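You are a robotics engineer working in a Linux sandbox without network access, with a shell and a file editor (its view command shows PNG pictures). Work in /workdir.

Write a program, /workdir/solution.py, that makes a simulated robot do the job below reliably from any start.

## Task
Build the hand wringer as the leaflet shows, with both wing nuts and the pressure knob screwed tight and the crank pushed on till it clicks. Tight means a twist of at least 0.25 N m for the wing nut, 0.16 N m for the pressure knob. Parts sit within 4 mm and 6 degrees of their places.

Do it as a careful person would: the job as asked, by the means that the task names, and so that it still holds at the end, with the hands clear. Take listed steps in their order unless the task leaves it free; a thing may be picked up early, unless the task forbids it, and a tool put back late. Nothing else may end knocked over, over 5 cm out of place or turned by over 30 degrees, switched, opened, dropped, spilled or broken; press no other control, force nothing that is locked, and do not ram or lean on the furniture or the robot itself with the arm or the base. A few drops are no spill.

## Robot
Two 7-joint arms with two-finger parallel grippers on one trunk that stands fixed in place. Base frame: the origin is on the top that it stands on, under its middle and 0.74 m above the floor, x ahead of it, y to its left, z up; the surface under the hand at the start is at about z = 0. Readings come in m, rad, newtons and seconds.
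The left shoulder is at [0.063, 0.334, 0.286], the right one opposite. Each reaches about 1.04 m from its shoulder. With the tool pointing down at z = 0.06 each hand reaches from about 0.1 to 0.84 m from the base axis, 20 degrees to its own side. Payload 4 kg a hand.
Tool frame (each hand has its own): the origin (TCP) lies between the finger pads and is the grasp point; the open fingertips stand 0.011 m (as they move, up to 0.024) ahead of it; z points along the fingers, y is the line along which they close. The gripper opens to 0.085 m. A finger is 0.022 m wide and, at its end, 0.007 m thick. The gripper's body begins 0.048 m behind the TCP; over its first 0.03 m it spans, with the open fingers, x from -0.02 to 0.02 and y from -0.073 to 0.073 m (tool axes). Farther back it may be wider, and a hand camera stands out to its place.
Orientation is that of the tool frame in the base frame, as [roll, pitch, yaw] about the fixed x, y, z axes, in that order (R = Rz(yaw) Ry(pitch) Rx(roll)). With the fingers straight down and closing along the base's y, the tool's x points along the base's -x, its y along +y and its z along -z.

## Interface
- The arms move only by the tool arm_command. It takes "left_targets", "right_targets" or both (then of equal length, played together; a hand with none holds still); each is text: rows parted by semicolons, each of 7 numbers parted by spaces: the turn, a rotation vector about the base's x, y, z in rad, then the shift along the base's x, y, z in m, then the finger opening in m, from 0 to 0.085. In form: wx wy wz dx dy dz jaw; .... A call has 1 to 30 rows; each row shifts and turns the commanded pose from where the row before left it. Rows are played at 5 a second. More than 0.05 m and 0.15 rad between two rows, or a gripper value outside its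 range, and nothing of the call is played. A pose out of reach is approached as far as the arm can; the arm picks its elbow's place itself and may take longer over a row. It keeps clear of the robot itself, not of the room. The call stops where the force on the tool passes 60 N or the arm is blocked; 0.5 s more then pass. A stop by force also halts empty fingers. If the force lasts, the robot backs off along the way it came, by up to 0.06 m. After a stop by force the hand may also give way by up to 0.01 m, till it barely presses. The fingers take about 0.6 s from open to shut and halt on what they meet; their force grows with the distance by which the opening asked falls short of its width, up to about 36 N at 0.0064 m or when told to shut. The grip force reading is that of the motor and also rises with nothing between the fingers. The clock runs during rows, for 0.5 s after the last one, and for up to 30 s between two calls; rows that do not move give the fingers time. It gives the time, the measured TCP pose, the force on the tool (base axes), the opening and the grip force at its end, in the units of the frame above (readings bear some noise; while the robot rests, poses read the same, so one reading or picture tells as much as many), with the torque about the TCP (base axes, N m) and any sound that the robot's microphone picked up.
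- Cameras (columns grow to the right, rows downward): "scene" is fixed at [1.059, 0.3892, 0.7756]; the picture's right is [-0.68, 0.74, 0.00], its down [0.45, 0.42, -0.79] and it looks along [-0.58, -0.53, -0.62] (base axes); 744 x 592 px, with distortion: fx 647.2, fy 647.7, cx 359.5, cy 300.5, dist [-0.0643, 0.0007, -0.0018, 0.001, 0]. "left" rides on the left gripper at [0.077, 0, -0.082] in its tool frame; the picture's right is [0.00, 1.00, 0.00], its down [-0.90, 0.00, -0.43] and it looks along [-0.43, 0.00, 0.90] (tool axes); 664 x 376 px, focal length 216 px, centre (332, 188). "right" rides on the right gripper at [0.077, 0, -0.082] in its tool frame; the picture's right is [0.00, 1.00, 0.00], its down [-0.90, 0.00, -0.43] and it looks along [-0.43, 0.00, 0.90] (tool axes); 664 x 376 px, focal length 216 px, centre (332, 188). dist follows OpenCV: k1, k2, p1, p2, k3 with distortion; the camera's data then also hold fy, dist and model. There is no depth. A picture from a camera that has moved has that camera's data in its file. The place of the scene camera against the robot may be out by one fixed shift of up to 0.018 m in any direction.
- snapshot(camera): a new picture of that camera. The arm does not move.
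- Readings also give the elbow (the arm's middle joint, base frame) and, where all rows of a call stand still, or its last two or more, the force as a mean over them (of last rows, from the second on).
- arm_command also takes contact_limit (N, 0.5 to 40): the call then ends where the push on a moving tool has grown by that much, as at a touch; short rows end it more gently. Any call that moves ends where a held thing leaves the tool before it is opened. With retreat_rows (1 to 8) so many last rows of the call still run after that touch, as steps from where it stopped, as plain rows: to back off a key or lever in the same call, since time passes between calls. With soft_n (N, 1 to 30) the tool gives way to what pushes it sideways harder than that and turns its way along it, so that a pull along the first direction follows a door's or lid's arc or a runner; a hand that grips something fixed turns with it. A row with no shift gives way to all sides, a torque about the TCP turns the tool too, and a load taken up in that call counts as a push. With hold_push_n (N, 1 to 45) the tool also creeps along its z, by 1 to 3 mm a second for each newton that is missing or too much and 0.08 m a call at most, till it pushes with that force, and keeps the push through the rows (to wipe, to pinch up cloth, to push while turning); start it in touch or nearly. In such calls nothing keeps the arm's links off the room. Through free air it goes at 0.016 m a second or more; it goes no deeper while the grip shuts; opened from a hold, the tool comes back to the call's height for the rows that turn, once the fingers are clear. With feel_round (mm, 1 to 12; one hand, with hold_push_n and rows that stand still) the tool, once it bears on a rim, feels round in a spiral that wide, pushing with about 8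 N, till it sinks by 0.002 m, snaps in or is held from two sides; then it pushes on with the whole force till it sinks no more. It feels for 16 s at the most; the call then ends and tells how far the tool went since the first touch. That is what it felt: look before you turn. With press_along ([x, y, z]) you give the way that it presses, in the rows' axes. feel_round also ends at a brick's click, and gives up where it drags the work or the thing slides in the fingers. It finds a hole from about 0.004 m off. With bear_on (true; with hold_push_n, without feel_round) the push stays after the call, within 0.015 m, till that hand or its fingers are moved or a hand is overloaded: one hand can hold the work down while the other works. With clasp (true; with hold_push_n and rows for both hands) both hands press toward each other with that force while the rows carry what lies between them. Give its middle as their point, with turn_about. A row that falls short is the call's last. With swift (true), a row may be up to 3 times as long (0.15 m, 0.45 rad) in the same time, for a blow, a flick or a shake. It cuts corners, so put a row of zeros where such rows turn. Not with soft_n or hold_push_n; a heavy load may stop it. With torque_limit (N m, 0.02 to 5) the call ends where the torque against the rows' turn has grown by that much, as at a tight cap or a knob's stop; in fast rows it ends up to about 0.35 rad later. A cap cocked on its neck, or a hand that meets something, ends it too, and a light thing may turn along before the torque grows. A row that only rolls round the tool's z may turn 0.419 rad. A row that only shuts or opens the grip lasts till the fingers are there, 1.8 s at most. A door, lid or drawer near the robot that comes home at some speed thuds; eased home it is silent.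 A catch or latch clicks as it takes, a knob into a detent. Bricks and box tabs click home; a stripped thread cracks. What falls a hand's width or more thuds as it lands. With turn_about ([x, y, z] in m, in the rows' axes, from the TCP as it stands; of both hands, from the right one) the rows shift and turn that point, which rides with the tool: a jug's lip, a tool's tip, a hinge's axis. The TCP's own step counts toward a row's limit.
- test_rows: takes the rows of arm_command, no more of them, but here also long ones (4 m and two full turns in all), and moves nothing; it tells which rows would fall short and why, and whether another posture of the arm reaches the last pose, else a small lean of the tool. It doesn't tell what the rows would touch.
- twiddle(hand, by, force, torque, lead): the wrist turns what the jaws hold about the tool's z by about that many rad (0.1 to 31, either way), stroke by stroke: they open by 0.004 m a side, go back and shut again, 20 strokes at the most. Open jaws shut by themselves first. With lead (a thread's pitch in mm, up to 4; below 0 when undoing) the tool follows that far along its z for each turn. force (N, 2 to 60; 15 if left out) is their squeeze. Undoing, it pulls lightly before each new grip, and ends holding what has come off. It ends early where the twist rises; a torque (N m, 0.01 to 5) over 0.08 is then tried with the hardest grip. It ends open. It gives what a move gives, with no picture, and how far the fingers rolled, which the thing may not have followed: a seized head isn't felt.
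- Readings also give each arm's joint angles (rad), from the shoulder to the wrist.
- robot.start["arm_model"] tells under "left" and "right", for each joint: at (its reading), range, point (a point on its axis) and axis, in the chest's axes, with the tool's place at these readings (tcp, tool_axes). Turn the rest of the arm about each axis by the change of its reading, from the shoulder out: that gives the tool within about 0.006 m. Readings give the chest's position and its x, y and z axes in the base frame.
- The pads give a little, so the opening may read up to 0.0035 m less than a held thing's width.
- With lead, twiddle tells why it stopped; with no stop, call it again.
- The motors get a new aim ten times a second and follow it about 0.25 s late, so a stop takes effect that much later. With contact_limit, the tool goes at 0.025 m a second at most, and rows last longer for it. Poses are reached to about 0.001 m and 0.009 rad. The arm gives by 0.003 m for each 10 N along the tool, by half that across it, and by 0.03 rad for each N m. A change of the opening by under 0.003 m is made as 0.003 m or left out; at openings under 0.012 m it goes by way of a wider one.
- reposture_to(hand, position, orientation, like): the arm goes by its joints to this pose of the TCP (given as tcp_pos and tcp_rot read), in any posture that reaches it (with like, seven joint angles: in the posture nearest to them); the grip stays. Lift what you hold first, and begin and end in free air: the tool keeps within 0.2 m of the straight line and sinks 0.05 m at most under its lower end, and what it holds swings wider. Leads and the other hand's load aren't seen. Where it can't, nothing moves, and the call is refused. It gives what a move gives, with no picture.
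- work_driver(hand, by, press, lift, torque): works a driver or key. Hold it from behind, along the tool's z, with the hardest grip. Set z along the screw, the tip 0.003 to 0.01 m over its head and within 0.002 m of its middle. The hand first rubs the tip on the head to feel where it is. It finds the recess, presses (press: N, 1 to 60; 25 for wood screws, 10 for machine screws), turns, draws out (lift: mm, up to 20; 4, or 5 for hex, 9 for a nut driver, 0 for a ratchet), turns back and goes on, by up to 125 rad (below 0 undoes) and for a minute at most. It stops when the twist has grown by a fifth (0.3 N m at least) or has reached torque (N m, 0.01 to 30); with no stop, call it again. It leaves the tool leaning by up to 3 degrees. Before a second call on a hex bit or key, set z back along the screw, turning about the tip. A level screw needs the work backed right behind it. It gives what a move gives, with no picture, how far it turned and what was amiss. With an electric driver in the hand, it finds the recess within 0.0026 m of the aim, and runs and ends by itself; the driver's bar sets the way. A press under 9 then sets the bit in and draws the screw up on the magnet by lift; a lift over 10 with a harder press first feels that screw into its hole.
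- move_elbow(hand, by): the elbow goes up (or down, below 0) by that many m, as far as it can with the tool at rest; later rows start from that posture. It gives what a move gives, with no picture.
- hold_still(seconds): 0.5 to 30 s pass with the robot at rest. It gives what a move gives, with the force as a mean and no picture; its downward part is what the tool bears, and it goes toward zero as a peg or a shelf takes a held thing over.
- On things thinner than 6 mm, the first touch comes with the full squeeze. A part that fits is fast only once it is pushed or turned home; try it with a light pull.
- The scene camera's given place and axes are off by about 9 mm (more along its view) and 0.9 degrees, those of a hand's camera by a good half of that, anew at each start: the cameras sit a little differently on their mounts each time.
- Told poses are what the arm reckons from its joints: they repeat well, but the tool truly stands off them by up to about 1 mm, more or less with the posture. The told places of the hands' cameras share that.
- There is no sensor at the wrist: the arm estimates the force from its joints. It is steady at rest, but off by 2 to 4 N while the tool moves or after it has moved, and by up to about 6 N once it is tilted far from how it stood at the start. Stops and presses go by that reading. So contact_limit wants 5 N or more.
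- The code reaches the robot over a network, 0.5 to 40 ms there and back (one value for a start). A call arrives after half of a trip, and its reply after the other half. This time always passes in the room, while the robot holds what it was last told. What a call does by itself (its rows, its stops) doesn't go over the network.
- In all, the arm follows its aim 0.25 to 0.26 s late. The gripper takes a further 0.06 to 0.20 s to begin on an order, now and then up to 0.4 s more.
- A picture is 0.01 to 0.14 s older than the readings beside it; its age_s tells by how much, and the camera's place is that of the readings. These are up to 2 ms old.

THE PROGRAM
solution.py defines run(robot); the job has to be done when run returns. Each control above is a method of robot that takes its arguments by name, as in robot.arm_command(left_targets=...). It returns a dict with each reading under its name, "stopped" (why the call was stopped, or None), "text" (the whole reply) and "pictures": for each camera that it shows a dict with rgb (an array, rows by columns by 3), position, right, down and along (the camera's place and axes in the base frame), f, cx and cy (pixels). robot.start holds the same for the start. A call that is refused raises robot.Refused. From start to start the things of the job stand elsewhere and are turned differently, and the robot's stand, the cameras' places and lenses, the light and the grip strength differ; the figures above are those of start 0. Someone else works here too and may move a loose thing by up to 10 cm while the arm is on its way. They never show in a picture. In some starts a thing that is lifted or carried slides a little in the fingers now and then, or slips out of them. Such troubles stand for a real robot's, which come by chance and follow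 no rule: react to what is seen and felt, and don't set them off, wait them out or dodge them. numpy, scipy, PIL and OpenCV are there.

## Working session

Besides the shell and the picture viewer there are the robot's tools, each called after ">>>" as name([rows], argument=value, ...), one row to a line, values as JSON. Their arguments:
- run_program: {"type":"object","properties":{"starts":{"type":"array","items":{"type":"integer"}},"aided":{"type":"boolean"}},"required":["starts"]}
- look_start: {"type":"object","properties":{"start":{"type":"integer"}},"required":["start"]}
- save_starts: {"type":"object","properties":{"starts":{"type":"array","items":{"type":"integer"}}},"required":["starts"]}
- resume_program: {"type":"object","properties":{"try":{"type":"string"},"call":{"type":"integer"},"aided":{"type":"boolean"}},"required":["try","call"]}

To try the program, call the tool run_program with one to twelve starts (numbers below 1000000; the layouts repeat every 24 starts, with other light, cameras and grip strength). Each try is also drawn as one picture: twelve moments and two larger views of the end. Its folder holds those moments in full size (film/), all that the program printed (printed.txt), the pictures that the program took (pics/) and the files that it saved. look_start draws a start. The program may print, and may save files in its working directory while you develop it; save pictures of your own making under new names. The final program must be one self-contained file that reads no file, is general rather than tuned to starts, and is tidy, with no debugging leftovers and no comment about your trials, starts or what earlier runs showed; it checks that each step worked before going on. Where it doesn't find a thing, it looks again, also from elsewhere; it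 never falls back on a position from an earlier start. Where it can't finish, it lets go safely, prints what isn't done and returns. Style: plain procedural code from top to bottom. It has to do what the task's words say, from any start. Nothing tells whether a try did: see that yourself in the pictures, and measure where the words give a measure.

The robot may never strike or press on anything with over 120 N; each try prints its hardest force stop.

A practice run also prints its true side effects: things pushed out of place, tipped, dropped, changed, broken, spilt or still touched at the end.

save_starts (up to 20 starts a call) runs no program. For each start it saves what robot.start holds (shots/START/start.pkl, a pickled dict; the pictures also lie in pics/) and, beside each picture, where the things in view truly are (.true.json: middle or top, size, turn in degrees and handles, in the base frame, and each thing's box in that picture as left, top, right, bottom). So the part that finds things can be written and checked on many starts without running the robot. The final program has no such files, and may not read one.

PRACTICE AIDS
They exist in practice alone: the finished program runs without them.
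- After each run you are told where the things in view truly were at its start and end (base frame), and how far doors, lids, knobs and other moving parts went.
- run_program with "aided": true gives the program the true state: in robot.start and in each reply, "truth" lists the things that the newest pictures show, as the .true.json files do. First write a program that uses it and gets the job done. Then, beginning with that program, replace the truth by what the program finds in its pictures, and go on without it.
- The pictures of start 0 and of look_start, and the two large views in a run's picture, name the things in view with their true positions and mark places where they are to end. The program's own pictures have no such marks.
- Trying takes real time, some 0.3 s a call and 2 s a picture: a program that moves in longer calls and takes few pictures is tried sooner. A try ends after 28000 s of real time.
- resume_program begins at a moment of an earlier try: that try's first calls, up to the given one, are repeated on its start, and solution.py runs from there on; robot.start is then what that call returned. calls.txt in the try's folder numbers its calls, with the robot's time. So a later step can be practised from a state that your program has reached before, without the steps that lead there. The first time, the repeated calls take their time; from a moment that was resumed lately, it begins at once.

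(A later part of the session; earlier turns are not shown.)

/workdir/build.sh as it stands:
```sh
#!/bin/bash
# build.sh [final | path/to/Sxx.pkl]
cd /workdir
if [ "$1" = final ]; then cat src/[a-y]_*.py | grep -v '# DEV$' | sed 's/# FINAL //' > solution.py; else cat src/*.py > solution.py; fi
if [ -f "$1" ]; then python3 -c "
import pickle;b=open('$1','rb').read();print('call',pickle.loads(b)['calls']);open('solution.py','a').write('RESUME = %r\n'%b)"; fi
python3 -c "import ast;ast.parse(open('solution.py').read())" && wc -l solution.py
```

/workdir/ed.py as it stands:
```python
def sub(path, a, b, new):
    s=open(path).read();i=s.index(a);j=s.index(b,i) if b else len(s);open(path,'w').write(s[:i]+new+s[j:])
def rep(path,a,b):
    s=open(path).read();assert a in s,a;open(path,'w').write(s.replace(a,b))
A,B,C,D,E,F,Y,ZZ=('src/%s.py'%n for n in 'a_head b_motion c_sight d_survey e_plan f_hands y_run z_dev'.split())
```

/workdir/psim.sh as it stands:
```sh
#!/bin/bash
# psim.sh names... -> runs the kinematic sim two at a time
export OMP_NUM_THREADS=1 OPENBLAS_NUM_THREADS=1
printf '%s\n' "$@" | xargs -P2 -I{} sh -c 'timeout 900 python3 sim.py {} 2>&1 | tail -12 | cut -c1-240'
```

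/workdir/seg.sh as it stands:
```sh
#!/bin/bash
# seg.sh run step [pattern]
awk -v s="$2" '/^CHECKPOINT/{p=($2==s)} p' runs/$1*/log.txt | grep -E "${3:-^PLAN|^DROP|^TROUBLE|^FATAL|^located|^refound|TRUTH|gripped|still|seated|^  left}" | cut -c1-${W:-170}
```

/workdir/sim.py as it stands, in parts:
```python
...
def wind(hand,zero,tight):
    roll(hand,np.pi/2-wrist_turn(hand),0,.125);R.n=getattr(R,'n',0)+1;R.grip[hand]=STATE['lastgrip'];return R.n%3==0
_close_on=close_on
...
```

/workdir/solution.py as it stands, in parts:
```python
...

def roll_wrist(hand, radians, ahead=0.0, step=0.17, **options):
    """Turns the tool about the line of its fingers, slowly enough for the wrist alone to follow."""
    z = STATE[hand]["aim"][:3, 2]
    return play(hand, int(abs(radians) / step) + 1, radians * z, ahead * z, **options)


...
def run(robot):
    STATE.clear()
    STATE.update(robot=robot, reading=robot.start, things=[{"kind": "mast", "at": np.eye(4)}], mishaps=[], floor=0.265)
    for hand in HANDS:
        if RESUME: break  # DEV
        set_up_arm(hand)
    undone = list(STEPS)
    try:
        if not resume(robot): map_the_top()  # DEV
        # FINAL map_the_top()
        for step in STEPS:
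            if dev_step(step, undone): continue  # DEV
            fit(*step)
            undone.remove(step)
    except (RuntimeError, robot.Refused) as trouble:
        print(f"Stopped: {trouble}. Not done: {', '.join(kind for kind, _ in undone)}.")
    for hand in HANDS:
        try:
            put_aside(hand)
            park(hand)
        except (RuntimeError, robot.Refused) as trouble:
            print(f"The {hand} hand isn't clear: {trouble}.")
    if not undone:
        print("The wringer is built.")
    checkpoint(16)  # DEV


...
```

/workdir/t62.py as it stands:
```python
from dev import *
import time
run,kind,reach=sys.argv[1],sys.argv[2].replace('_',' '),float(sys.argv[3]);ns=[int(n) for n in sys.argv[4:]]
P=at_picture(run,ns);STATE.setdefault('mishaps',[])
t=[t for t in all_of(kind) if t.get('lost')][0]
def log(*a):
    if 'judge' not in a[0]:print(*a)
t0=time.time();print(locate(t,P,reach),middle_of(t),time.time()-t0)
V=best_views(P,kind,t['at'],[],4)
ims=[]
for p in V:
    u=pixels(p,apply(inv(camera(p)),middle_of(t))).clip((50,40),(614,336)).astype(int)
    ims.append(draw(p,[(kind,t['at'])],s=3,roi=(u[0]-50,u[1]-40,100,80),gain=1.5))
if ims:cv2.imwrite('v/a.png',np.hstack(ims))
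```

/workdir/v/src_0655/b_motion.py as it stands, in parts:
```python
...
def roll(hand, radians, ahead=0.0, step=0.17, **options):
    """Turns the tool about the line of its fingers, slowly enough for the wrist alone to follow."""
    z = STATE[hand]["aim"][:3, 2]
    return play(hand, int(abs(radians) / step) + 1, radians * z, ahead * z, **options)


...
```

```bash
cd /workdir && python3 - <<'EOF'
from ed import *
rep(Y,'except (RuntimeError, robot.Refused) as trouble:','except (RuntimeError, ValueError, robot.Refused) as trouble:')
rep('sim.py','    roll(hand,','    roll_wrist(hand,')
EOF
./psim.sh 037_start155 038_start165; python3 t62.py 038_start160 lower_bearing 0.17 32 33 34 35 36 37; ./build.sh && echo "DROPS = True" >> solution.py && tail -1 solution.py
```

```text
037_start155 sim 1126 cpu 56 [10.59  1.63  7.07 12.78] 
038_start165 sim 1095 cpu 69 [12.92  2.73  9.6  60.94] 
True [0.171 0.03  0.018] 10.02919864654541
2558 solution.py
DROPS = True
```

>>> run_program(starts=[172,173,174,175,176,177,178,179], aided=true)

```text
start 172: the program ran to its end; ended at 2507 s after 1056 calls; force stops 1, the hardest at 60 N; side effects: wr nut1 on the floor; picture: runs/044_start172/film.png
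truly, at the start (base frame, m): drip pan middle [0.198, 0.255, 0.011], turned 102.0 degrees; lower bearing middle [0.455, -0.371, 0.013], turned -114.0 degrees; upper bearing middle [0.378, -0.375, 0.013], turned 76.0 degrees; lower bearing middle [0.461, -0.125, 0.013], turned -30.0 degrees; upper bearing middle [0.552, -0.292, 0.013], turned 50.0 degrees; lower roller middle [0.415, -0.442, 0.026], turned 90.0 degrees; upper roller middle [0.433, -0.522, 0.026], turned 90.0 degrees; leaf spring middle [0.482, 0.275, 0.01], turned -10.0 degrees; top bar middle [0.423, -0.645, 0.01], turned -11.0 degrees; wringer washer middle [0.538, -0.172, 0.017], turned 90.0 degrees; wringer washer middle [0.538, -0.118, 0.017], turned 90.0 degrees; feed board middle [0.359, 0.056, 0.006], turned 170.0 degrees; wing nut middle [0.518, -0.362, 0.011], turned -94.0 degrees; wing nut middle [0.456, -0.266, 0.011], turned -102.0 degrees; pressure knob middle [0.372, -0.027, 0.017], turned 170.0 degrees; wringer crank middle [0.518, 0.148, 0.012], turned -14.0 degrees
truly, at the end (base frame, m): drip pan middle [0.326, -0.19, 0.027], turned 90.0 degrees; lower bearing middle [0.326, -0.079, 0.069], turned -90.0 degrees; upper bearing middle [0.325, -0.078, 0.127], turned 90.0 degrees; lower bearing middle [0.325, -0.302, 0.069], turned 90.0 degrees; upper bearing middle [0.325, -0.302, 0.127], turned 90.0 degrees; lower roller middle [0.325, -0.175, 0.078], turned 0.0 degrees; upper roller middle [0.324, -0.192, 0.118], turned -180.0 degrees; leaf spring middle [0.326, -0.19, 0.149], turned -90.0 degrees; top bar middle [0.325, -0.19, 0.175], turned 89.0 degrees; wringer washer middle [0.343, -0.302, 0.178], turned -10.0 degrees; wringer washer middle [0.306, -0.077, 0.178], turned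 32.0 degrees; feed board middle [0.381, -0.189, 0.086], turned -90.0 degrees; wing nut middle [0.518, -0.362, 0.011], turned -94.0 degrees; pressure knob middle [0.325, -0.19, 0.185], turned 103.0 degrees; wringer crank middle [0.326, -0.01, 0.052], turned 0.0 degrees; leaflet middle [0.09, -0.615, 0.133], turned 104.0 degrees
Trying again: the drip pan slipped out of the fingers.
Trying again: the lower bearing slipped out of the fingers.
Trying again: the upper bearing slipped out of the fingers.
Trying again: the washer slipped out of the fingers.
Trying again: the washer slipped out of the fingers.
Trying again: the washer slipped out of the fingers.
Trying again: the washer slipped out of the fingers.
Trying again: the wing nut slipped out of the fingers.
FATAL no grip was found that moves the wing nut
FATAL no grip was found that moves the wing nut
Trying again: the pressure knob slipped out of the fingers.

start 173: the program ran to its end; ended at 2208 s after 1024 calls; force stops 0; side effects: none; picture: runs/044_start173/film.png
truly, at the start (base frame, m): drip pan middle [0.488, 0.142, 0.011], turned -152.0 degrees; lower bearing middle [0.498, -0.385, 0.013], turned 59.0 degrees; upper bearing middle [0.467, -0.476, 0.013], turned -179.0 degrees; lower bearing middle [0.314, -0.481, 0.013], turned 69.0 degrees; upper bearing middle [0.449, -0.276, 0.013], turned -91.0 degrees; lower roller middle [0.404, -0.554, 0.026], turned 90.0 degrees; upper roller middle [0.421, -0.634, 0.026], turned 90.0 degrees; leaf spring middle [0.311, 0.165, 0.01], turned -72.0 degrees; top bar middle [0.368, -0.807, 0.01], turned 1.0 degrees; wringer washer middle [0.554, -0.26, 0.017], turned 103.0 degrees; wringer washer middle [0.542, -0.208, 0.017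], turned 103.0 degrees; feed board middle [0.262, -0.057, 0.006], turned -175.0 degrees; wing nut middle [0.411, -0.484, 0.011], turned -144.0 degrees; wing nut middle [0.441, -0.107, 0.011], turned 161.0 degrees; pressure knob middle [0.594, -0.219, 0.017], turned 115.0 degrees; wringer crank middle [0.5, -0.014, 0.012], turned 74.0 degrees
truly, at the end (base frame, m): drip pan middle [0.325, -0.29, 0.027], turned -90.0 degrees; lower bearing middle [0.325, -0.403, 0.069], turned 90.0 degrees; upper bearing middle [0.325, -0.402, 0.127], turned -90.0 degrees; lower bearing middle [0.326, -0.179, 0.069], turned 90.0 degrees; upper bearing middle [0.325, -0.179, 0.127], turned -90.0 degrees; lower roller middle [0.325, -0.275, 0.078], turned 0.0 degrees; upper roller middle [0.324, -0.292, 0.118], turned 180.0 degrees; leaf spring middle [0.326, -0.291, 0.149], turned 90.0 degrees; top bar middle [0.325, -0.29, 0.175], turned 90.0 degrees; wringer washer middle [0.344, -0.402, 0.178], turned -46.0 degrees; wringer washer middle [0.306, -0.178, 0.178], turned -109.0 degrees; feed board middle [0.381, -0.29, 0.086], turned -90.0 degrees; wing nut middle [0.306, -0.178, 0.19], turned 121.0 degrees; wing nut middle [0.344, -0.402, 0.19], turned -105.0 degrees; pressure knob middle [0.325, -0.29, 0.185], turned -16.0 degrees; wringer crank middle [0.326, -0.11, 0.052], turned 0.0 degrees
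Trying again: the upper bearing slipped out of the fingers.
Trying again: the leaf spring slipped out of the fingers.
Trying again: the washer slipped out of the fingers.
Trying again: the wing nut slipped out of the fingers.
Trying again: the pressure knob slipped out of the fingers.
The wringer is built.

start 174: the program ran to its end; ended at 2097 s after 992 calls; force stops 0; side effects: none; picture: runs/044_start174/film.png
truly, at the start (base frame, m): drip pan middle [0.395, 0.107, 0.011], turned -148.0 degrees; lower bearing middle [0.563, -0.331, 0.013], turned 7.0 degrees; upper bearing middle [0.559, -0.454, 0.013], turned -175.0 degrees; lower bearing middle [0.343, -0.478, 0.013], turned -173.0 degrees; upper bearing middle [0.422, -0.471, 0.013], turned -26.0 degrees; lower roller middle [0.431, -0.558, 0.026], turned 85.0 degrees; upper roller middle [0.441, -0.639, 0.026], turned 85.0 degrees; leaf spring middle [0.229, -0.1, 0.01], turned -177.0 degrees; top bar middle [0.346, -0.821, 0.01], turned -30.0 degrees; wringer washer middle [0.5, -0.287, 0.017], turned 90.0 degrees; wringer washer middle [0.5, -0.233, 0.017], turned 90.0 degrees; feed board middle [0.35, -0.019, 0.006], turned -176.0 degrees; wing nut middle [0.48, -0.39, 0.011], turned -122.0 degrees; wing nut middle [0.556, 0.088, 0.011], turned 4.0 degrees; pressure knob middle [0.298, -0.063, 0.012], turned -95.0 degrees; wringer crank middle [0.559, -0.014, 0.012], turned 162.0 degrees
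truly, at the end (base frame, m): drip pan middle [0.326, -0.29, 0.027], turned 90.0 degrees; lower bearing middle [0.325, -0.403, 0.069], turned -90.0 degrees; upper bearing middle [0.325, -0.179, 0.127], turned -90.0 degrees; lower bearing middle [0.326, -0.179, 0.069], turned -90.0 degrees; upper bearing middle [0.325, -0.403, 0.127], turned 90.0 degrees; lower roller middle [0.325, -0.275, 0.078], turned 0.0 degrees; upper roller middle [0.324, -0.292, 0.118], turned 0.0 degrees; leaf spring middle [0.326, -0.289, 0.149], turned -90.0 degrees; top bar middle [0.325, -0.29, 0.175], turned 90.0 degrees; wringer washer middle [0.306, -0.177, 0.178], turned -68.0 degrees; wringer washer middle [0.344, -0.402, 0.178], turned -38.0 degrees; feed board middle [0.381, -0.291, 0.086], turned -90.0 degrees; wing nut middle [0.344, -0.402, 0.19], turned 56.0 degrees; wing nut middle [0.306, -0.178, 0.19], turned 125.0 degrees; pressure knob middle [0.325, -0.29, 0.185], turned -17.0 degrees; wringer crank middle [0.325, -0.11, 0.052], turned 0.0 degrees
Trying again: the upper bearing slipped out of the fingers.
Trying again: the leaf spring slipped out of the fingers.
Trying again: the wing nut slipped out of the fingers.
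Trying again: the wing nut slipped out of the fingers.
Trying again: the crank slipped out of the fingers.
The wringer is built.

start 175: the program ran to its end; ended at 793 s after 298 calls; force stops 0; side effects: none; picture: runs/044_start175/film.png
truly, at the start (base frame, m): drip pan middle [0.308, 0.268, 0.011], turned -89.0 degrees; lower bearing middle [0.151, -0.333, 0.013], turned 174.0 degrees; upper bearing middle [0.46, -0.369, 0.013], turned 94.0 degrees; lower bearing middle [0.402, -0.157, 0.013], turned -172.0 degrees; upper bearing middle [0.455, -0.273, 0.013], turned -21.0 degrees; lower roller middle [0.354, -0.495, 0.026], turned 95.0 degrees; upper roller middle [0.379, -0.573, 0.026], turned 95.0 degrees; leaf spring middle [0.248, 0.111, 0.01], turned -176.0 degrees; top bar middle [0.331, -0.761, 0.01], turned 111.0 degrees; wringer washer middle [0.505, -0.176, 0.017], turned 96.0 degrees; wringer washer middle [0.5, -0.123, 0.017], turned 96.0 degrees; feed board middle [0.3, -0.021, 0.006], turned -21.0 degrees; wing nut middle [0.501, 0.034, 0.011], turned -99.0 degrees; wing nut middle [0.517, -0.277, 0.011], turned 91.0 degrees; pressure knob middle [0.394, 0.023, 0.017], turned 61.0 degrees; wringer crank middle [0.471, 0.192, 0.012], turned 177.0 degrees
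truly, at the end (base frame, m): drip pan middle [0.276, -0.243, 0.027], turned 90.0 degrees; lower bearing middle [0.276, -0.128, 0.069], turned -90.0 degrees; upper bearing middle [0.513, -0.379, 0.019], turned 119.0 degrees; lower bearing middle [0.276, -0.352, 0.069], turned -90.0 degrees; upper bearing middle [0.455, -0.214, 0.015], turned 78.0 degrees; lower roller middle [0.476, -0.252, 0.021], turned -101.0 degrees; upper roller middle [0.379, -0.573, 0.026], turned 95.0 degrees; leaf spring middle [0.248, 0.111, 0.01], turned -176.0 degrees; top bar middle [0.331, -0.761, 0.01], turned 111.0 degrees; wringer washer middle [0.506, -0.174, 0.017], turned 96.0 degrees; wringer washer middle [0.5, -0.12, 0.017], turned 96.0 degrees; feed board middle [0.3, -0.021, 0.006], turned -21.0 degrees; wing nut middle [0.501, 0.034, 0.011], turned -99.0 degrees; wing nut middle [0.524, -0.234, 0.011], turned -178.0 degrees; pressure knob middle [0.394, 0.023, 0.017], turned 61.0 degrees; wringer crank middle [0.471, 0.192, 0.012], turned 177.0 degrees
Trying again: the lower bearing slipped out of the fingers.
Trying again: the lower bearing slipped out of the fingers.
Trying again: the lower roller slipped out of the fingers.
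Stopped: the lower roller wasn't found again. Not done: lower roller, upper roller, upper bearing, upper bearing, leaf spring, top bar, washer, washer, wing nut, wing nut, pressure knob, feed board, crank.

start 176: the program ran to its end; ended at 3011 s after 1281 calls; force stops 0; side effects: wr crank on the floor; wr bar was dropped, not set down; wr upper was dropped, not set down; wr pan was dropped, not set down; wr crank was dropped, not set down; wr lower was dropped, not set down; picture: runs/044_start176/film.png
truly, at the start (base frame, m): drip pan middle [0.357, 0.173, 0.011], turned -148.0 degrees; lower bearing middle [0.183, -0.39, 0.013], turned 153.0 degrees; upper bearing middle [0.557, -0.542, 0.013], turned 167.0 degrees; lower bearing middle [0.469, -0.323, 0.013], turned -2.0 degrees; upper bearing middle [0.529, -0.399, 0.013], turned -103.0 degrees; lower roller middle [0.349, -0.522, 0.026], turned 92.0 degrees; upper roller middle [0.369, -0.601, 0.026], turned 92.0 degrees; leaf spring middle [0.375, 0.045, 0.01], turned -180.0 degrees; top bar middle [0.42, -0.749, 0.01], turned -164.0 degrees; wringer washer middle [0.538, -0.272, 0.017], turned 90.0 degrees; wringer washer middle [0.538, -0.218, 0.017], turned 90.0 degrees; feed board middle [0.393, -0.067, 0.006], turned -6.0 degrees; wing nut middle [0.516, -0.451, 0.011], turned 33.0 degrees; wing nut middle [0.441, -0.415, 0.011], turned 67.0 degrees; pressure knob middle [0.384, -0.036, 0.028], turned 105.0 degrees; wringer crank middle [0.581, 0.0, 0.012], turned -105.0 degrees
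truly, at the end (base frame, m): drip pan middle [0.326, -0.288, 0.027], turned 90.0 degrees; lower bearing middle [0.326, -0.178, 0.069], turned -90.0 degrees; upper bearing middle [0.325, -0.402, 0.127], turned -90.0 degrees; lower bearing middle [0.326, -0.402, 0.069], turned -90.0 degrees; upper bearing middle [0.325, -0.178, 0.127], turned -91.0 degrees; lower roller middle [0.325, -0.273, 0.078], turned 0.0 degrees; upper roller middle [0.326, -0.29, 0.118], turned 0.0 degrees; leaf spring middle [0.324, -0.291, 0.149], turned 90.0 degrees; top bar middle [0.326, -0.29, 0.175], turned 90.0 degrees; wringer washer middle [0.343, -0.402, 0.178], turned -38.0 degrees; feed board middle [0.381, -0.29, 0.086], turned 90.0 degrees; wing nut middle [0.306, -0.178, 0.19], turned 116.0 degrees; wing nut middle [0.344, -0.402, 0.19], turned -106.0 degrees; pressure knob middle [0.326, -0.29, 0.185], turned -9.0 degrees; wringer crank middle [1.245, 0.143, -0.728], turned 146.0 degrees; roller rest middle [0.367, -0.562, 0.008], turned 92.0 degrees
Trying again: the drip pan slipped out of the fingers.
Trying again: the lower roller slipped out of the fingers.
Trying again: the upper roller slipped out of the fingers.
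Trying again: the upper bearing slipped out of the fingers.
Trying again: the top bar slipped out of the fingers.
Trying again: the washer slipped out of the fingers.
Trying again: the washer slipped out of the fingers.
Trying again: the wing nut slipped out of the fingers.
Trying again: the pressure knob slipped out of the fingers.
Trying again: the crank slipped out of the fingers.
FATAL the crank wasn't found again

start 177: the program ran to its end; ended at 730 s after 271 calls; force stops 0; side effects: none; picture: runs/044_start177/film.png
truly, at the start (base frame, m): drip pan middle [0.401, 0.209, 0.011], turned 12.0 degrees; lower bearing middle [0.251, -0.467, 0.013], turned 166.0 degrees; upper bearing middle [0.228, -0.406, 0.013], turned -165.0 degrees; lower bearing middle [0.382, -0.101, 0.013], turned 143.0 degrees; upper bearing middle [0.563, -0.148, 0.013], turned -145.0 degrees; lower roller middle [0.368, -0.579, 0.026], turned 93.0 degrees; upper roller middle [0.389, -0.658, 0.026], turned 93.0 degrees; leaf spring middle [0.309, 0.069, 0.01], turned 12.0 degrees; top bar middle [0.369, -0.814, 0.01], turned 8.0 degrees; wringer washer middle [0.524, -0.348, 0.017], turned 81.0 degrees; wringer washer middle [0.533, -0.295, 0.017], turned 81.0 degrees; feed board middle [0.36, -0.02, 0.006], turned 180.0 degrees; wing nut middle [0.436, -0.504, 0.011], turned 154.0 degrees; wing nut middle [0.481, -0.141, 0.011], turned -103.0 degrees; pressure knob middle [0.344, -0.04, 0.028], turned -122.0 degrees; wringer crank middle [0.489, 0.062, 0.012], turned 88.0 degrees
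truly, at the end (base frame, m): drip pan middle [0.324, -0.289, 0.027], turned 90.0 degrees; lower bearing middle [0.326, -0.362, 0.033], turned -13.0 degrees; upper bearing middle [0.228, -0.406, 0.013], turned -165.0 degrees; lower bearing middle [0.326, -0.402, 0.069], turned 90.0 degrees; upper bearing middle [0.563, -0.148, 0.013], turned -145.0 degrees; lower roller middle [0.368, -0.579, 0.026], turned 93.0 degrees; upper roller middle [0.389, -0.658, 0.026], turned 93.0 degrees; leaf spring middle [0.309, 0.069, 0.01], turned 12.0 degrees; top bar middle [0.369, -0.814, 0.01], turned 8.0 degrees; wringer washer middle [0.524, -0.348, 0.017], turned 81.0 degrees; wringer washer middle [0.533, -0.295, 0.017], turned 81.0 degrees; feed board middle [0.36, -0.02, 0.006], turned 180.0 degrees; wing nut middle [0.436, -0.504, 0.011], turned 154.0 degrees; wing nut middle [0.481, -0.141, 0.011], turned -103.0 degrees; pressure knob middle [0.344, -0.04, 0.028], turned -122.0 degrees; wringer crank middle [0.489, 0.062, 0.012], turned 88.0 degrees
Trying again: the drip pan slipped out of the fingers.
Trying again: the lower bearing slipped out of the fingers.
Trying again: the lower bearing slipped out of the fingers.
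Stopped: no grip was found that moves the lower bearing. Not done: lower bearing, lower roller, upper roller, upper bearing, upper bearing, leaf spring, top bar, washer, washer, wing nut, wing nut, pressure knob, feed board, crank.

start 178: the program ran to its end; ended at 396 s after 144 calls; force stops 0; side effects: none; picture: runs/044_start178/film.png
truly, at the start (base frame, m): drip pan middle [0.39, 0.227, 0.011], turned 44.0 degrees; lower bearing middle [0.559, -0.659, 0.013], turned -77.0 degrees; upper bearing middle [0.542, -0.376, 0.013], turned 171.0 degrees; lower bearing middle [0.453, -0.416, 0.013], turned 22.0 degrees; upper bearing middle [0.534, -0.479, 0.013], turned -59.0 degrees; lower roller middle [0.318, -0.54, 0.026], turned 95.0 degrees; upper roller middle [0.343, -0.618, 0.026], turned 95.0 degrees; leaf spring middle [0.277, 0.06, 0.01], turned 175.0 degrees; top bar middle [0.282, -0.796, 0.01], turned -148.0 degrees; wringer washer middle [0.535, -0.238, 0.017], turned 96.0 degrees; wringer washer middle [0.529, -0.184, 0.017], turned 96.0 degrees; feed board middle [0.328, -0.01, 0.006], turned 178.0 degrees; wing nut middle [0.455, -0.282, 0.011], turned -86.0 degrees; wing nut middle [0.456, -0.12, 0.011], turned 94.0 degrees; pressure knob middle [0.31, -0.062, 0.017], turned -121.0 degrees; wringer crank middle [0.579, -0.017, 0.012], turned -46.0 degrees
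truly, at the end (base frame, m): drip pan middle [0.326, -0.289, 0.027], turned -90.0 degrees; lower bearing middle [0.559, -0.659, 0.013], turned -77.0 degrees; upper bearing middle [0.542, -0.376, 0.013], turned 171.0 degrees; lower bearing middle [0.328, -0.318, 0.033], turned -143.0 degrees; upper bearing middle [0.534, -0.479, 0.013], turned -59.0 degrees; lower roller middle [0.318, -0.54, 0.026], turned 95.0 degrees; upper roller middle [0.343, -0.618, 0.026], turned 95.0 degrees; leaf spring middle [0.277, 0.06, 0.01], turned 175.0 degrees; top bar middle [0.282, -0.796, 0.01], turned -148.0 degrees; wringer washer middle [0.535, -0.238, 0.017], turned 96.0 degrees; wringer washer middle [0.529, -0.184, 0.017], turned 96.0 degrees; feed board middle [0.328, -0.01, 0.006], turned 178.0 degrees; wing nut middle [0.455, -0.282, 0.011], turned -86.0 degrees; wing nut middle [0.456, -0.12, 0.011], turned 94.0 degrees; pressure knob middle [0.31, -0.062, 0.017], turned -121.0 degrees; wringer crank middle [0.579, -0.017, 0.012], turned -46.0 degrees
Trying again: the lower bearing slipped out of the fingers.
Stopped: the lower bearing wasn't found again. Not done: lower bearing, lower bearing, lower roller, upper roller, upper bearing, upper bearing, leaf spring, top bar, washer, washer, wing nut, wing nut, pressure knob, feed board, crank.

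start 179: the program ran to its end; ended at 2782 s after 1138 calls; force stops 1, the hardest at 60 N; side effects: wr washer1 on the floor; picture: runs/044_start179/film.png
truly, at the start (base frame, m): drip pan middle [0.44, 0.249, 0.011], turned -73.0 degrees; lower bearing middle [0.541, -0.366, 0.013], turned 97.0 degrees; upper bearing middle [0.229, -0.317, 0.013], turned 13.0 degrees; lower bearing middle [0.529, -0.428, 0.013], turned -50.0 degrees; upper bearing middle [0.605, -0.383, 0.013], turned 29.0 degrees; lower roller middle [0.355, -0.513, 0.026], turned 100.0 degrees; upper roller middle [0.386, -0.589, 0.026], turned 100.0 degrees; leaf spring middle [0.425, 0.095, 0.01], turned -180.0 degrees; top bar middle [0.446, -0.751, 0.01], turned -14.0 degrees; wringer washer middle [0.577, -0.218, 0.017], turned 89.0 degrees; wringer washer middle [0.577, -0.164, 0.017], turned 89.0 degrees; feed board middle [0.396, -0.001, 0.006], turned 175.0 degrees; wing nut middle [0.403, -0.065, 0.011], turned -167.0 degrees; wing nut middle [0.511, -0.126, 0.011], turned 47.0 degrees; pressure knob middle [0.59, 0.026, 0.017], turned -173.0 degrees; wringer crank middle [0.61, 0.109, 0.012], turned -114.0 degrees
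truly, at the end (base frame, m): drip pan middle [0.374, -0.24, 0.027], turned 90.0 degrees; lower bearing middle [0.375, -0.353, 0.069], turned -90.0 degrees; upper bearing middle [0.375, -0.352, 0.127], turned 90.0 degrees; lower bearing middle [0.376, -0.129, 0.069], turned -90.0 degrees; upper bearing middle [0.375, -0.128, 0.127], turned -90.0 degrees; lower roller middle [0.375, -0.225, 0.078], turned 180.0 degrees; upper roller middle [0.374, -0.242, 0.118], turned 180.0 degrees; leaf spring middle [0.376, -0.239, 0.149], turned -90.0 degrees; top bar middle [0.375, -0.24, 0.175], turned -90.0 degrees; wringer washer middle [0.577, -0.218, 0.017], turned 89.0 degrees; feed board middle [0.431, -0.24, 0.086], turned 90.0 degrees; wing nut middle [0.394, -0.352, 0.188], turned 96.0 degrees; wing nut middle [0.356, -0.128, 0.187], turned -51.0 degrees; pressure knob middle [0.375, -0.24, 0.185], turned -58.0 degrees; wringer crank middle [0.376, -0.06, 0.052], turned 0.0 degrees; leaflet middle [0.079, -0.613, 0.133], turned 93.0 degrees
Trying again: the lower bearing slipped out of the fingers.
Trying again: the upper bearing slipped out of the fingers.
Trying again: the leaf spring slipped out of the fingers.
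Trying again: the washer slipped out of the fingers.
FATAL the washer wasn't found again
FATAL the washer wasn't found again
Trying again: the wing nut slipped out of the fingers.
```

```bash
cd /workdir; P="^PLAN|^DROP|^TROUBLE|^FATAL|^located|^refound|^DRAG|^plan|tumbled|gripped|still"; echo == 175; ./seg.sh 044_start175 3 "$P" | tail -32; echo == 177; ./seg.sh 044_start177 2 "$P" | grep -v tumbled | tail -22; echo == 178; ./seg.sh 044_start178 1 "$P" | tail -34
```

```text
== 175
plan lower roller 181 130
PLAN lower roller [('right', 0.2, 0.0), ('right', 0.7, 0.0)]  [ 0.     0.259 -0.966] [ 0.     9.952 15.109] 
refound lower roller 1.56 moved [-0.065  0.189 -0.426] 0.1 low 5.5
  gripped lower roller 39.5 of 40.0 40.8
DROP lower roller 8.8 tilt 0 [ 0.34  -0.348  0.233] in frame [ 0.065 -0.108  0.233]
TROUBLE the lower roller slipped out of the fingers
    tumbled 5 [ 0.467 -0.25   0.021] [-0.665  0.006 -0.747] -101 share 0.44 cover 0.17 merit 0.46
    tumbled 7 [ 0.493 -0.256  0.021] [0.607 0.092 0.79 ] 75 share 0.29 cover 0.11 merit 0.25
    tumbled 8 [ 0.467 -0.247  0.014] [0.963 0.112 0.246] 59 share 0.30 cover 0.08 merit 0.23
    tumbled 2 [ 0.465 -0.394  0.234] [ 0.55  -0.162 -0.819] 45 share 0.22 cover 0.19 merit -0.74
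    tumbled 6 [ 0.42  -0.372  0.237] [-0.972 -0.234 -0.019] 121 share 0.25 cover 0.15 merit -0.75
located lower roller flat False best 5 0.46 first -1.30
    tumbled 9 [ 0.448 -0.246  0.02 ] [-0.282  0.069  0.957] 82 share 0.41 cover 0.07 merit 0.33
    tumbled 7 [ 0.492 -0.255  0.02 ] [-0.695  0.061 -0.716] -103 share 0.37 cover 0.06 merit 0.28
    tumbled 2 [ 0.375 -0.226  0.003] [-0.592 -0.311 -0.744] -93 share 0.32 cover 0.08 merit 0.25
    tumbled 3 [ 0.496 -0.256  0.017] [-0.531  0.11  -0.84 ] -104 share 0.31 cover 0.09 merit 0.25
    tumbled 13 [ 0.513 -0.258  0.016] [-0.533 -0.093  0.841] -103 share 0.33 cover 0.06 merit 0.24
located lower roller flat False best 9 0.33 first -1.55
    tumbled 5 [ 0.493 -0.255  0.021] [ 0.933 -0.005 -0.36 ] 79 share 0.44 cover 0.07 merit 0.36
    tumbled 2 [ 0.493 -0.256  0.019] [ 0.824 -0.041  0.565] -98 share 0.39 cover 0.10 merit 0.34
    tumbled 11 [ 0.493 -0.256  0.019] [-0.824 -0.04  -0.566] 82 share 0.39 cover 0.09 merit 0.33
    tumbled 6 [ 0.475 -0.252  0.021] [0.813 0.018 0.582] 78 share 0.41 cover 0.06 merit 0.33
    tumbled 10 [ 0.48  -0.253  0.02 ] [ 0.826  0.048 -0.562] -97 share 0.37 cover 0.06 merit 0.28
located lower roller flat False best 5 0.36 first -1.46
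FATAL the lower roller wasn't found again
== 177
DROP lower bearing 5.9 tilt 23 [ 0.338 -0.352  0.238] in frame [ 0.013 -0.062  0.238]
TROUBLE the lower bearing slipped out of the fingers
located lower bearing flat False best 2 0.81 first -1.54
located lower bearing flat False best 0 0.82 first 0.82
refound upper bearing 2.31 moved [ 0.14   0.011 -1.857] 1.3 low -1.0
refound wing nut 2.06 moved [ 1.433 -0.104 -1.226] 1.7 low -1.3
refound lower roller 1.54 moved [ 0.473 -0.463 -0.229] 0.0 low 5.7
refound washer 1.69 moved [ 0.658  0.933 -0.65 ] 0.7 low 15.1
refound upper roller 1.76 moved [ 0.969 -1.607 -0.666] 0.0 low 5.2
plan lower bearing 0 248
DRAG lower bearing None
located lower bearing flat False best 0 0.59 first 0.59
located lower bearing flat False best 0 0.72 first 0.72
located lower bearing flat False best 7 0.84 first 0.76
refound upper bearing 2.45 moved [-0.026  0.429 -1.575] 0.8 low -0.6
refound wing nut 2.10 moved [ 1.518 -0.088 -1.067] 1.1 low -1.0
refound washer 1.75 moved [0.217 0.409 0.023] 0.9 low 15.7
refound lower roller 1.61 moved [0.311 0.107 0.026] 0.0 low 6.0
refound upper roller 1.82 moved [0.66  0.738 0.798] 0.2 low 6.8
plan lower bearing 0 248
DRAG lower bearing None
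FATAL no grip was found that moves the lower bearing
== 178
plan lower bearing 140 64
PLAN lower bearing [('right', 1.2, 0.0), ('right', 1.3, 0.0)]  [-0.707  0.    -0.707] [22.082  0.    29.082] 
refound lower bearing 1.54 moved [-0.157  0.927  1.108] 2.7 low 0.2
  gripped lower bearing 29.7 of 29.6 43.7
DROP lower bearing 6.4 tilt 46 [ 0.328 -0.389  0.261] in frame [ 0.004 -0.099  0.261]
TROUBLE the lower bearing slipped out of the fingers
    tumbled 1 [ 0.324 -0.402  0.069] [-0.003  0.077  0.997] 0 share 0.33 cover -0.75 merit -0.42
    tumbled 5 [ 0.445 -0.434  0.22 ] [ 0.958 -0.023 -0.286] -45 share 0.20 cover 0.48 merit -0.47
    tumbled 4 [ 0.448 -0.436  0.217] [-0.996  0.08  -0.04 ] 86 share 0.22 cover 0.42 merit -0.51
    tumbled 2 [ 0.423 -0.448  0.202] [-0.667  0.135 -0.733] -15 share 0.13 cover 0.44 merit -0.59
    tumbled 3 [ 0.436 -0.433  0.215] [-0.947 -0.121  0.299] -107 share 0.18 cover 0.33 merit -0.64
located lower bearing flat False best 1 -0.42 first -1.25
    tumbled 2 [ 0.337 -0.33   0.008] [-0.115  0.797  0.593] 24 share 0.28 cover 0.25 merit 0.38
    tumbled 9 [ 0.329 -0.319  0.016] [0.993 0.015 0.113] -58 share 0.30 cover 0.22 merit 0.37
    tumbled 4 [ 0.33  -0.317  0.014] [0.984 0.157 0.087] -105 share 0.25 cover 0.26 merit 0.36
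    tumbled 5 [ 0.34  -0.322  0.003] [-0.681 -0.723 -0.113] 101 share 0.25 cover 0.26 merit 0.36
    tumbled 6 [ 0.331 -0.322  0.003] [ 0.051  0.864 -0.501] -169 share 0.23 cover 0.27 merit 0.35
located lower bearing flat False best 2 0.38 first -1.30
    tumbled 3 [ 0.328 -0.318  0.016] [0.994 0.02  0.104] -60 share 0.29 cover 0.24 merit 0.38
    tumbled 2 [ 0.336 -0.328  0.008] [-0.141  0.854  0.501] 27 share 0.29 cover 0.24 merit 0.37
    tumbled 6 [ 0.329 -0.318  0.013] [0.973 0.065 0.222] -71 share 0.32 cover 0.19 merit 0.36
    tumbled 15 [ 0.329 -0.318  0.016] [-0.996 -0.022  0.091] 117 share 0.29 cover 0.20 merit 0.34
    tumbled 8 [ 0.329 -0.319  0.013] [ 0.998  0.066 -0.005] -148 share 0.28 cover 0.20 merit 0.33
located lower bearing flat False best 3 0.38 first -1.64
FATAL the lower bearing wasn't found again
```

```bash
cd /workdir && for r in 172 179; do echo == $r; grep -n -B7 -A2 "60 N\|passes\|force on" runs/044_start$r/log.txt | cut -c1-210 | head -24; done; for r in 172 176 179; do grep "^DROP" runs/044_start$r/log.txt | tail -4; done
```

```text
== 172
2819-    judge washer [ 0.541 -0.042  0.001] [ 0.    -0.004  1.   ] 1 score 0.37 share 0.29
2820-refound washer 1.99 moved [-0.269  0.414 -0.31 ] 0.5 low -0.0
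2821-  TRUTH 135 est-true [-0.615 -0.481  0.251] yaw -0.7 158.0 tilt 0 true in frame [144.074 117.688   1.124]
2822-639 arm_command {} 1532.5 
2823-    right off [0.142 0.491 0.059] 0.2 q [ 0.571  0.705  0.019  1.703 -0.017  0.735 -1.339] F [-0.7 -0.5 -1.3] T [-0.02  0.11  0.16] w 36.3
2824-640 arm_command {'contact_limit': 10} 1536.0 
2825-    right off [0.042 0.391 1.959] 0.2 q [ 0.572  0.778  0.021  1.726 -0.023  0.637 -1.333] F [-2.4 -1.8  4.3] T [ 0.02 -0.17  0.12] w 36.3
2826:641 arm_command {} 1537.7 stopped in row 1 (right hand): the force on the tool passed its limit at 60 N (the readings are from after the stop); the commanded pose is now the measured one
2827-    right off [0.742 0.491 6.259] 0.7 q [ 0.571  0.768  0.021  1.733 -0.024  0.632 -1.332] F [-1.6 -1.1 -0.4] T [-0.04 -0.08  0.18] w 15.5
2828-  gripped washer 15.5 of 22.2 0.1
--
4018-  held pressure knob slid [0.211 0.102 0.243] 0.0 0.48
4019-  TRUTH 201 est-true [-0.554  0.081  0.263] yaw -42.4 103.0 tilt 1 true in frame [  1.152  -0.637 218.998]
4020-908 arm_command {} 2218.9 
4021-    right off [ 0.454  0.103 -0.386] 0.2 q [ 0.391  0.054 -0.094  2.002  0.007  1.084  1.913] F [-1.6 -0.7 -0.5] T [ 0.1  -0.19  0.12] w 34.0
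4022-  corrected [-0.183  0.436 -0.983] 0.18
4023-909 arm_command {} 2219.7 
4024-    right off [ 0.454  0.103 -0.186] 0.3 q [ 0.391  0.054 -0.094  2.002  0.007  1.084  1.913] F [-1.7 -0.7 -0.5] T [ 0.08 -0.19  0.12] w 34.0
4025:910 arm_command {'contact_limit': 12} 2221.9 stopped in row 4 (right hand): the force on the tool changed by as much as was asked; the commanded pose now lies on the row's line, as far along as the tool go
4026-    right off [-0.246 -0.097  4.314] 0.1 q [ 0.391  0.094 -0.098  2.059  0.014  0.993  1.906] F [-0.2 -1.4  0.8] T [0.33 0.05 0.06] w 34.0
4027-  left 4.3 slack 0.012
== 179
2605-  held wing nut slid [ 0.384 -0.027  0.281] 0.3 0.73
2606-  TRUTH 152 est-true [ 0.674 -0.27   0.521] yaw -74.8 105.0 tilt 0 true in frame [  18.547 -112.395  213.171]
2607-632 arm_command {} 1602.8 
2608-    right off [-0.469 -0.138 -1.019] 0.1 q [-0.087  0.154 -0.024  1.962  0.003  1.023  1.881] F [1.1 1.  0.7] T [-0.36  0.13  0.09] w 18.1
2609-  corrected [-0.113  0.817 -0.79 ] 0.48
2610-633 arm_command {} 1603.6 
2611-    right off [-0.269 -0.238 -0.719] 0.1 q [-0.089  0.154 -0.024  1.962  0.003  1.025  1.881] F [1.1 1.  0.7] T [-0.36  0.12  0.1 ] w 18.1
2612:634 arm_command {'contact_limit': 12} 1605.1 stopped in row 3 (right hand): the force on the tool changed by as much as was asked; the commanded pose now lies on the row's line, as far along as the tool go
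2613-    right off [ 0.431 -0.238  7.481] 0.1 q [-0.089  0.176 -0.024  1.988  0.005  0.976  1.881] F [0.7 2.6 2.9] T [-0.57  0.06  0.22] w 18.1
2614-  left 7.5 slack 0.0105
--
2957-    judge wing nut [0.285 0.008 0.01 ] [-0.001 -0.     1.   ] 83 score 0.50 share 0.14
2958-refound wing nut 1.93 moved [-0.465  0.131 -1.04 ] 1.0 low -1.1
2959-  TRUTH 160 est-true [ 0.421  0.114 -0.052] yaw -34.2 -34.0 tilt 90 true in frame [-174.92   252.018    7.569]
2960-758 arm_command {} 1922.3 
2961-    right off [-0.768 -0.203 -0.146] 0.3 q [ 0.625  0.728 -0.803  2.053  0.812  0.716 -0.981] F [1.5 3.2 2.9] T [-0.58  0.16  0.09] w 49.1
2962-759 arm_command {'contact_limit': 14} 1924.2 
2963-    right off [-0.17  -0.07  -1.128] 0.3 q [ 0.686  0.787 -0.709  2.073  0.899  0.625 -1.052] F [1.6 1.8 3.5] T [-0.52  0.22  0.11] w 49.1
2964:760 arm_command {} 1925.1 stopped in row 1 (right hand): the force on the tool passed its limit at 60 N (the readings are from after the stop); the commanded pose is now the measured one
2965-    right off [-0.17  -0.37   0.372] 0.3 q [ 0.679  0.784 -0.714  2.073  0.894  0.627 -1.047] F [0.6 1.1 2.7] T [-0.47 -0.06 -0.02] w 34.0
2966-  gripped wing nut 34.0 of 35.5 0.0
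--
3120-  held wing nut slid [ 0.079 -0.009 -0.068] 0.2 0.72
3121-  TRUTH 168 est-true [ 0.832 -0.433  0.805] yaw -36.2 -35.0 tilt 0 true in frame [-19.786 112.546 211.829]
DROP washer 6.1 tilt 0 [ 0.344 -0.302  0.248] in frame [ 0.019 -0.112  0.248]
DROP washer 6.4 tilt 0 [ 0.425 -0.078  0.207] in frame [0.1   0.112 0.207]
DROP wing nut 8.5 tilt 19 [ 0.4   -0.274  0.212] in frame [ 0.075 -0.083  0.212]
DROP pressure knob 2.8 tilt 0 [0.18  0.    0.102] in frame [-0.145  0.191  0.102]
DROP washer 0.9 tilt 0 [ 0.538 -0.273  0.077] in frame [0.213 0.018 0.077]
DROP wing nut 9.8 tilt 39 [ 0.401 -0.249  0.208] in frame [0.075 0.042 0.208]
DROP pressure knob 7.4 tilt 0 [ 0.428 -0.082  0.088] in frame [0.102 0.209 0.087]
DROP crank 1.0 tilt 0 [ 0.581 -0.002  0.071] in frame [0.255 0.29  0.071]
DROP upper bearing 2.5 tilt 28 [ 0.614 -0.377  0.13 ] in frame [ 0.239 -0.137  0.13 ]
DROP leaf spring 4.8 tilt 16 [ 0.377 -0.233  0.258] in frame [0.001 0.006 0.258]
DROP washer 8.6 tilt 33 [ 0.404 -0.357  0.251] in frame [ 0.028 -0.117  0.252]
DROP wing nut 7.9 tilt 18 [ 0.355 -0.122  0.234] in frame [-0.02   0.117  0.233]
```

```bash
cd /workdir && ls && cat build.sh && wc -l src/*.py && tail -5 solution.py
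```

```text
build.sh
c0.py
dev.py
drops.py
e.py
e1.py
e2.py
e3.py
ed.py
errs.py
exp.sh
f1.pkl
f1.py
f2.pkl
f2.py
f3.pkl
f3.py
f4.pkl
f4.py
f5.py
fit0.py
geo.py
lefts.py
lib0.py
lint.py
m_frame.py
m_parts.py
mont.py
old_head.py
pics
psim.sh
res.py
runs
seg.sh
shots
show.sh
sim.py
slips.py
solution.py
src
stack.py
start0
t1.py
t10.py
t11.py
t12.py
t13.py
t14.py
t15.py
t16.py
t17.py
t18.py
t19.py
t2.py
t20.py
t21.py
t22.py
t23.py
t24.py
t25.py
t26.py
t27.py
t28.py
t29.py
t3.py
t30.py
t31.py
t32.py
t33.py
t34.py
t35.py
t36.py
t37.py
t38.py
t4.py
t40.py
t41.py
t42.py
t43.py
t44.py
t45.py
t46.py
t47.py
t48.py
t49.py
t5.py
t50.py
t51.py
t52.py
t53.py
t54.py
t55.py
t56.py
t57.py
t58.py
t59.py
t6.py
t60.py
t61.py
t62.py
t63.py
t7.py
t8.py
t9.py
tr.py
v
x0.py
x1.py
x2.py
zoom.py
#!/bin/bash
# build.sh [final | path/to/Sxx.pkl]
cd /workdir
if [ "$1" = final ]; then cat src/[a-y]_*.py | grep -v '# DEV$' | sed 's/# FINAL //' > solution.py; else cat src/*.py > solution.py; fi
if [ -f "$1" ]; then python3 -c "
import pickle;b=open('$1','rb').read();print('call',pickle.loads(b)['calls']);open('solution.py','a').write('RESUME = %r\n'%b)"; fi
python3 -c "import ast;ast.parse(open('solution.py').read())" && wc -l solution.py
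   309 src/a_head.py
   310 src/b_motion.py
   366 src/c_sight.py
   316 src/d_survey.py
   153 src/d_tumble.py
   403 src/e_plan.py
   594 src/f_hands.py
    38 src/y_run.py
    69 src/z_dev.py
  2558 total
                if q is not None and np.abs(q - reading(hand, "joint angles")).max() < 1.3 and room_now(hand, q) > 0 and way_clear(hand, line(A, G), 0.008, 0.008):  # DEV
                    glide(hand, G); tilt = t; break  # DEV
        log("DROP", held["thing"]["kind"], "%.1f" % (STATE["reading"]["clock"] - d[1]), "tilt %.0f" % tilt, middle_of(held["thing"]), "in frame", apply(inv(all_of("frame")[0]["at"]), middle_of(held["thing"])))  # DEV
        for w in (min(0.085, held["width"] + 0.006), STATE[hand]["jaw"]): order("arm_command", **{hand + "_targets": "; ".join(["0 0 0 0 0 0 %.4f" % w] * 4)})  # DEV
DROPS = True
```

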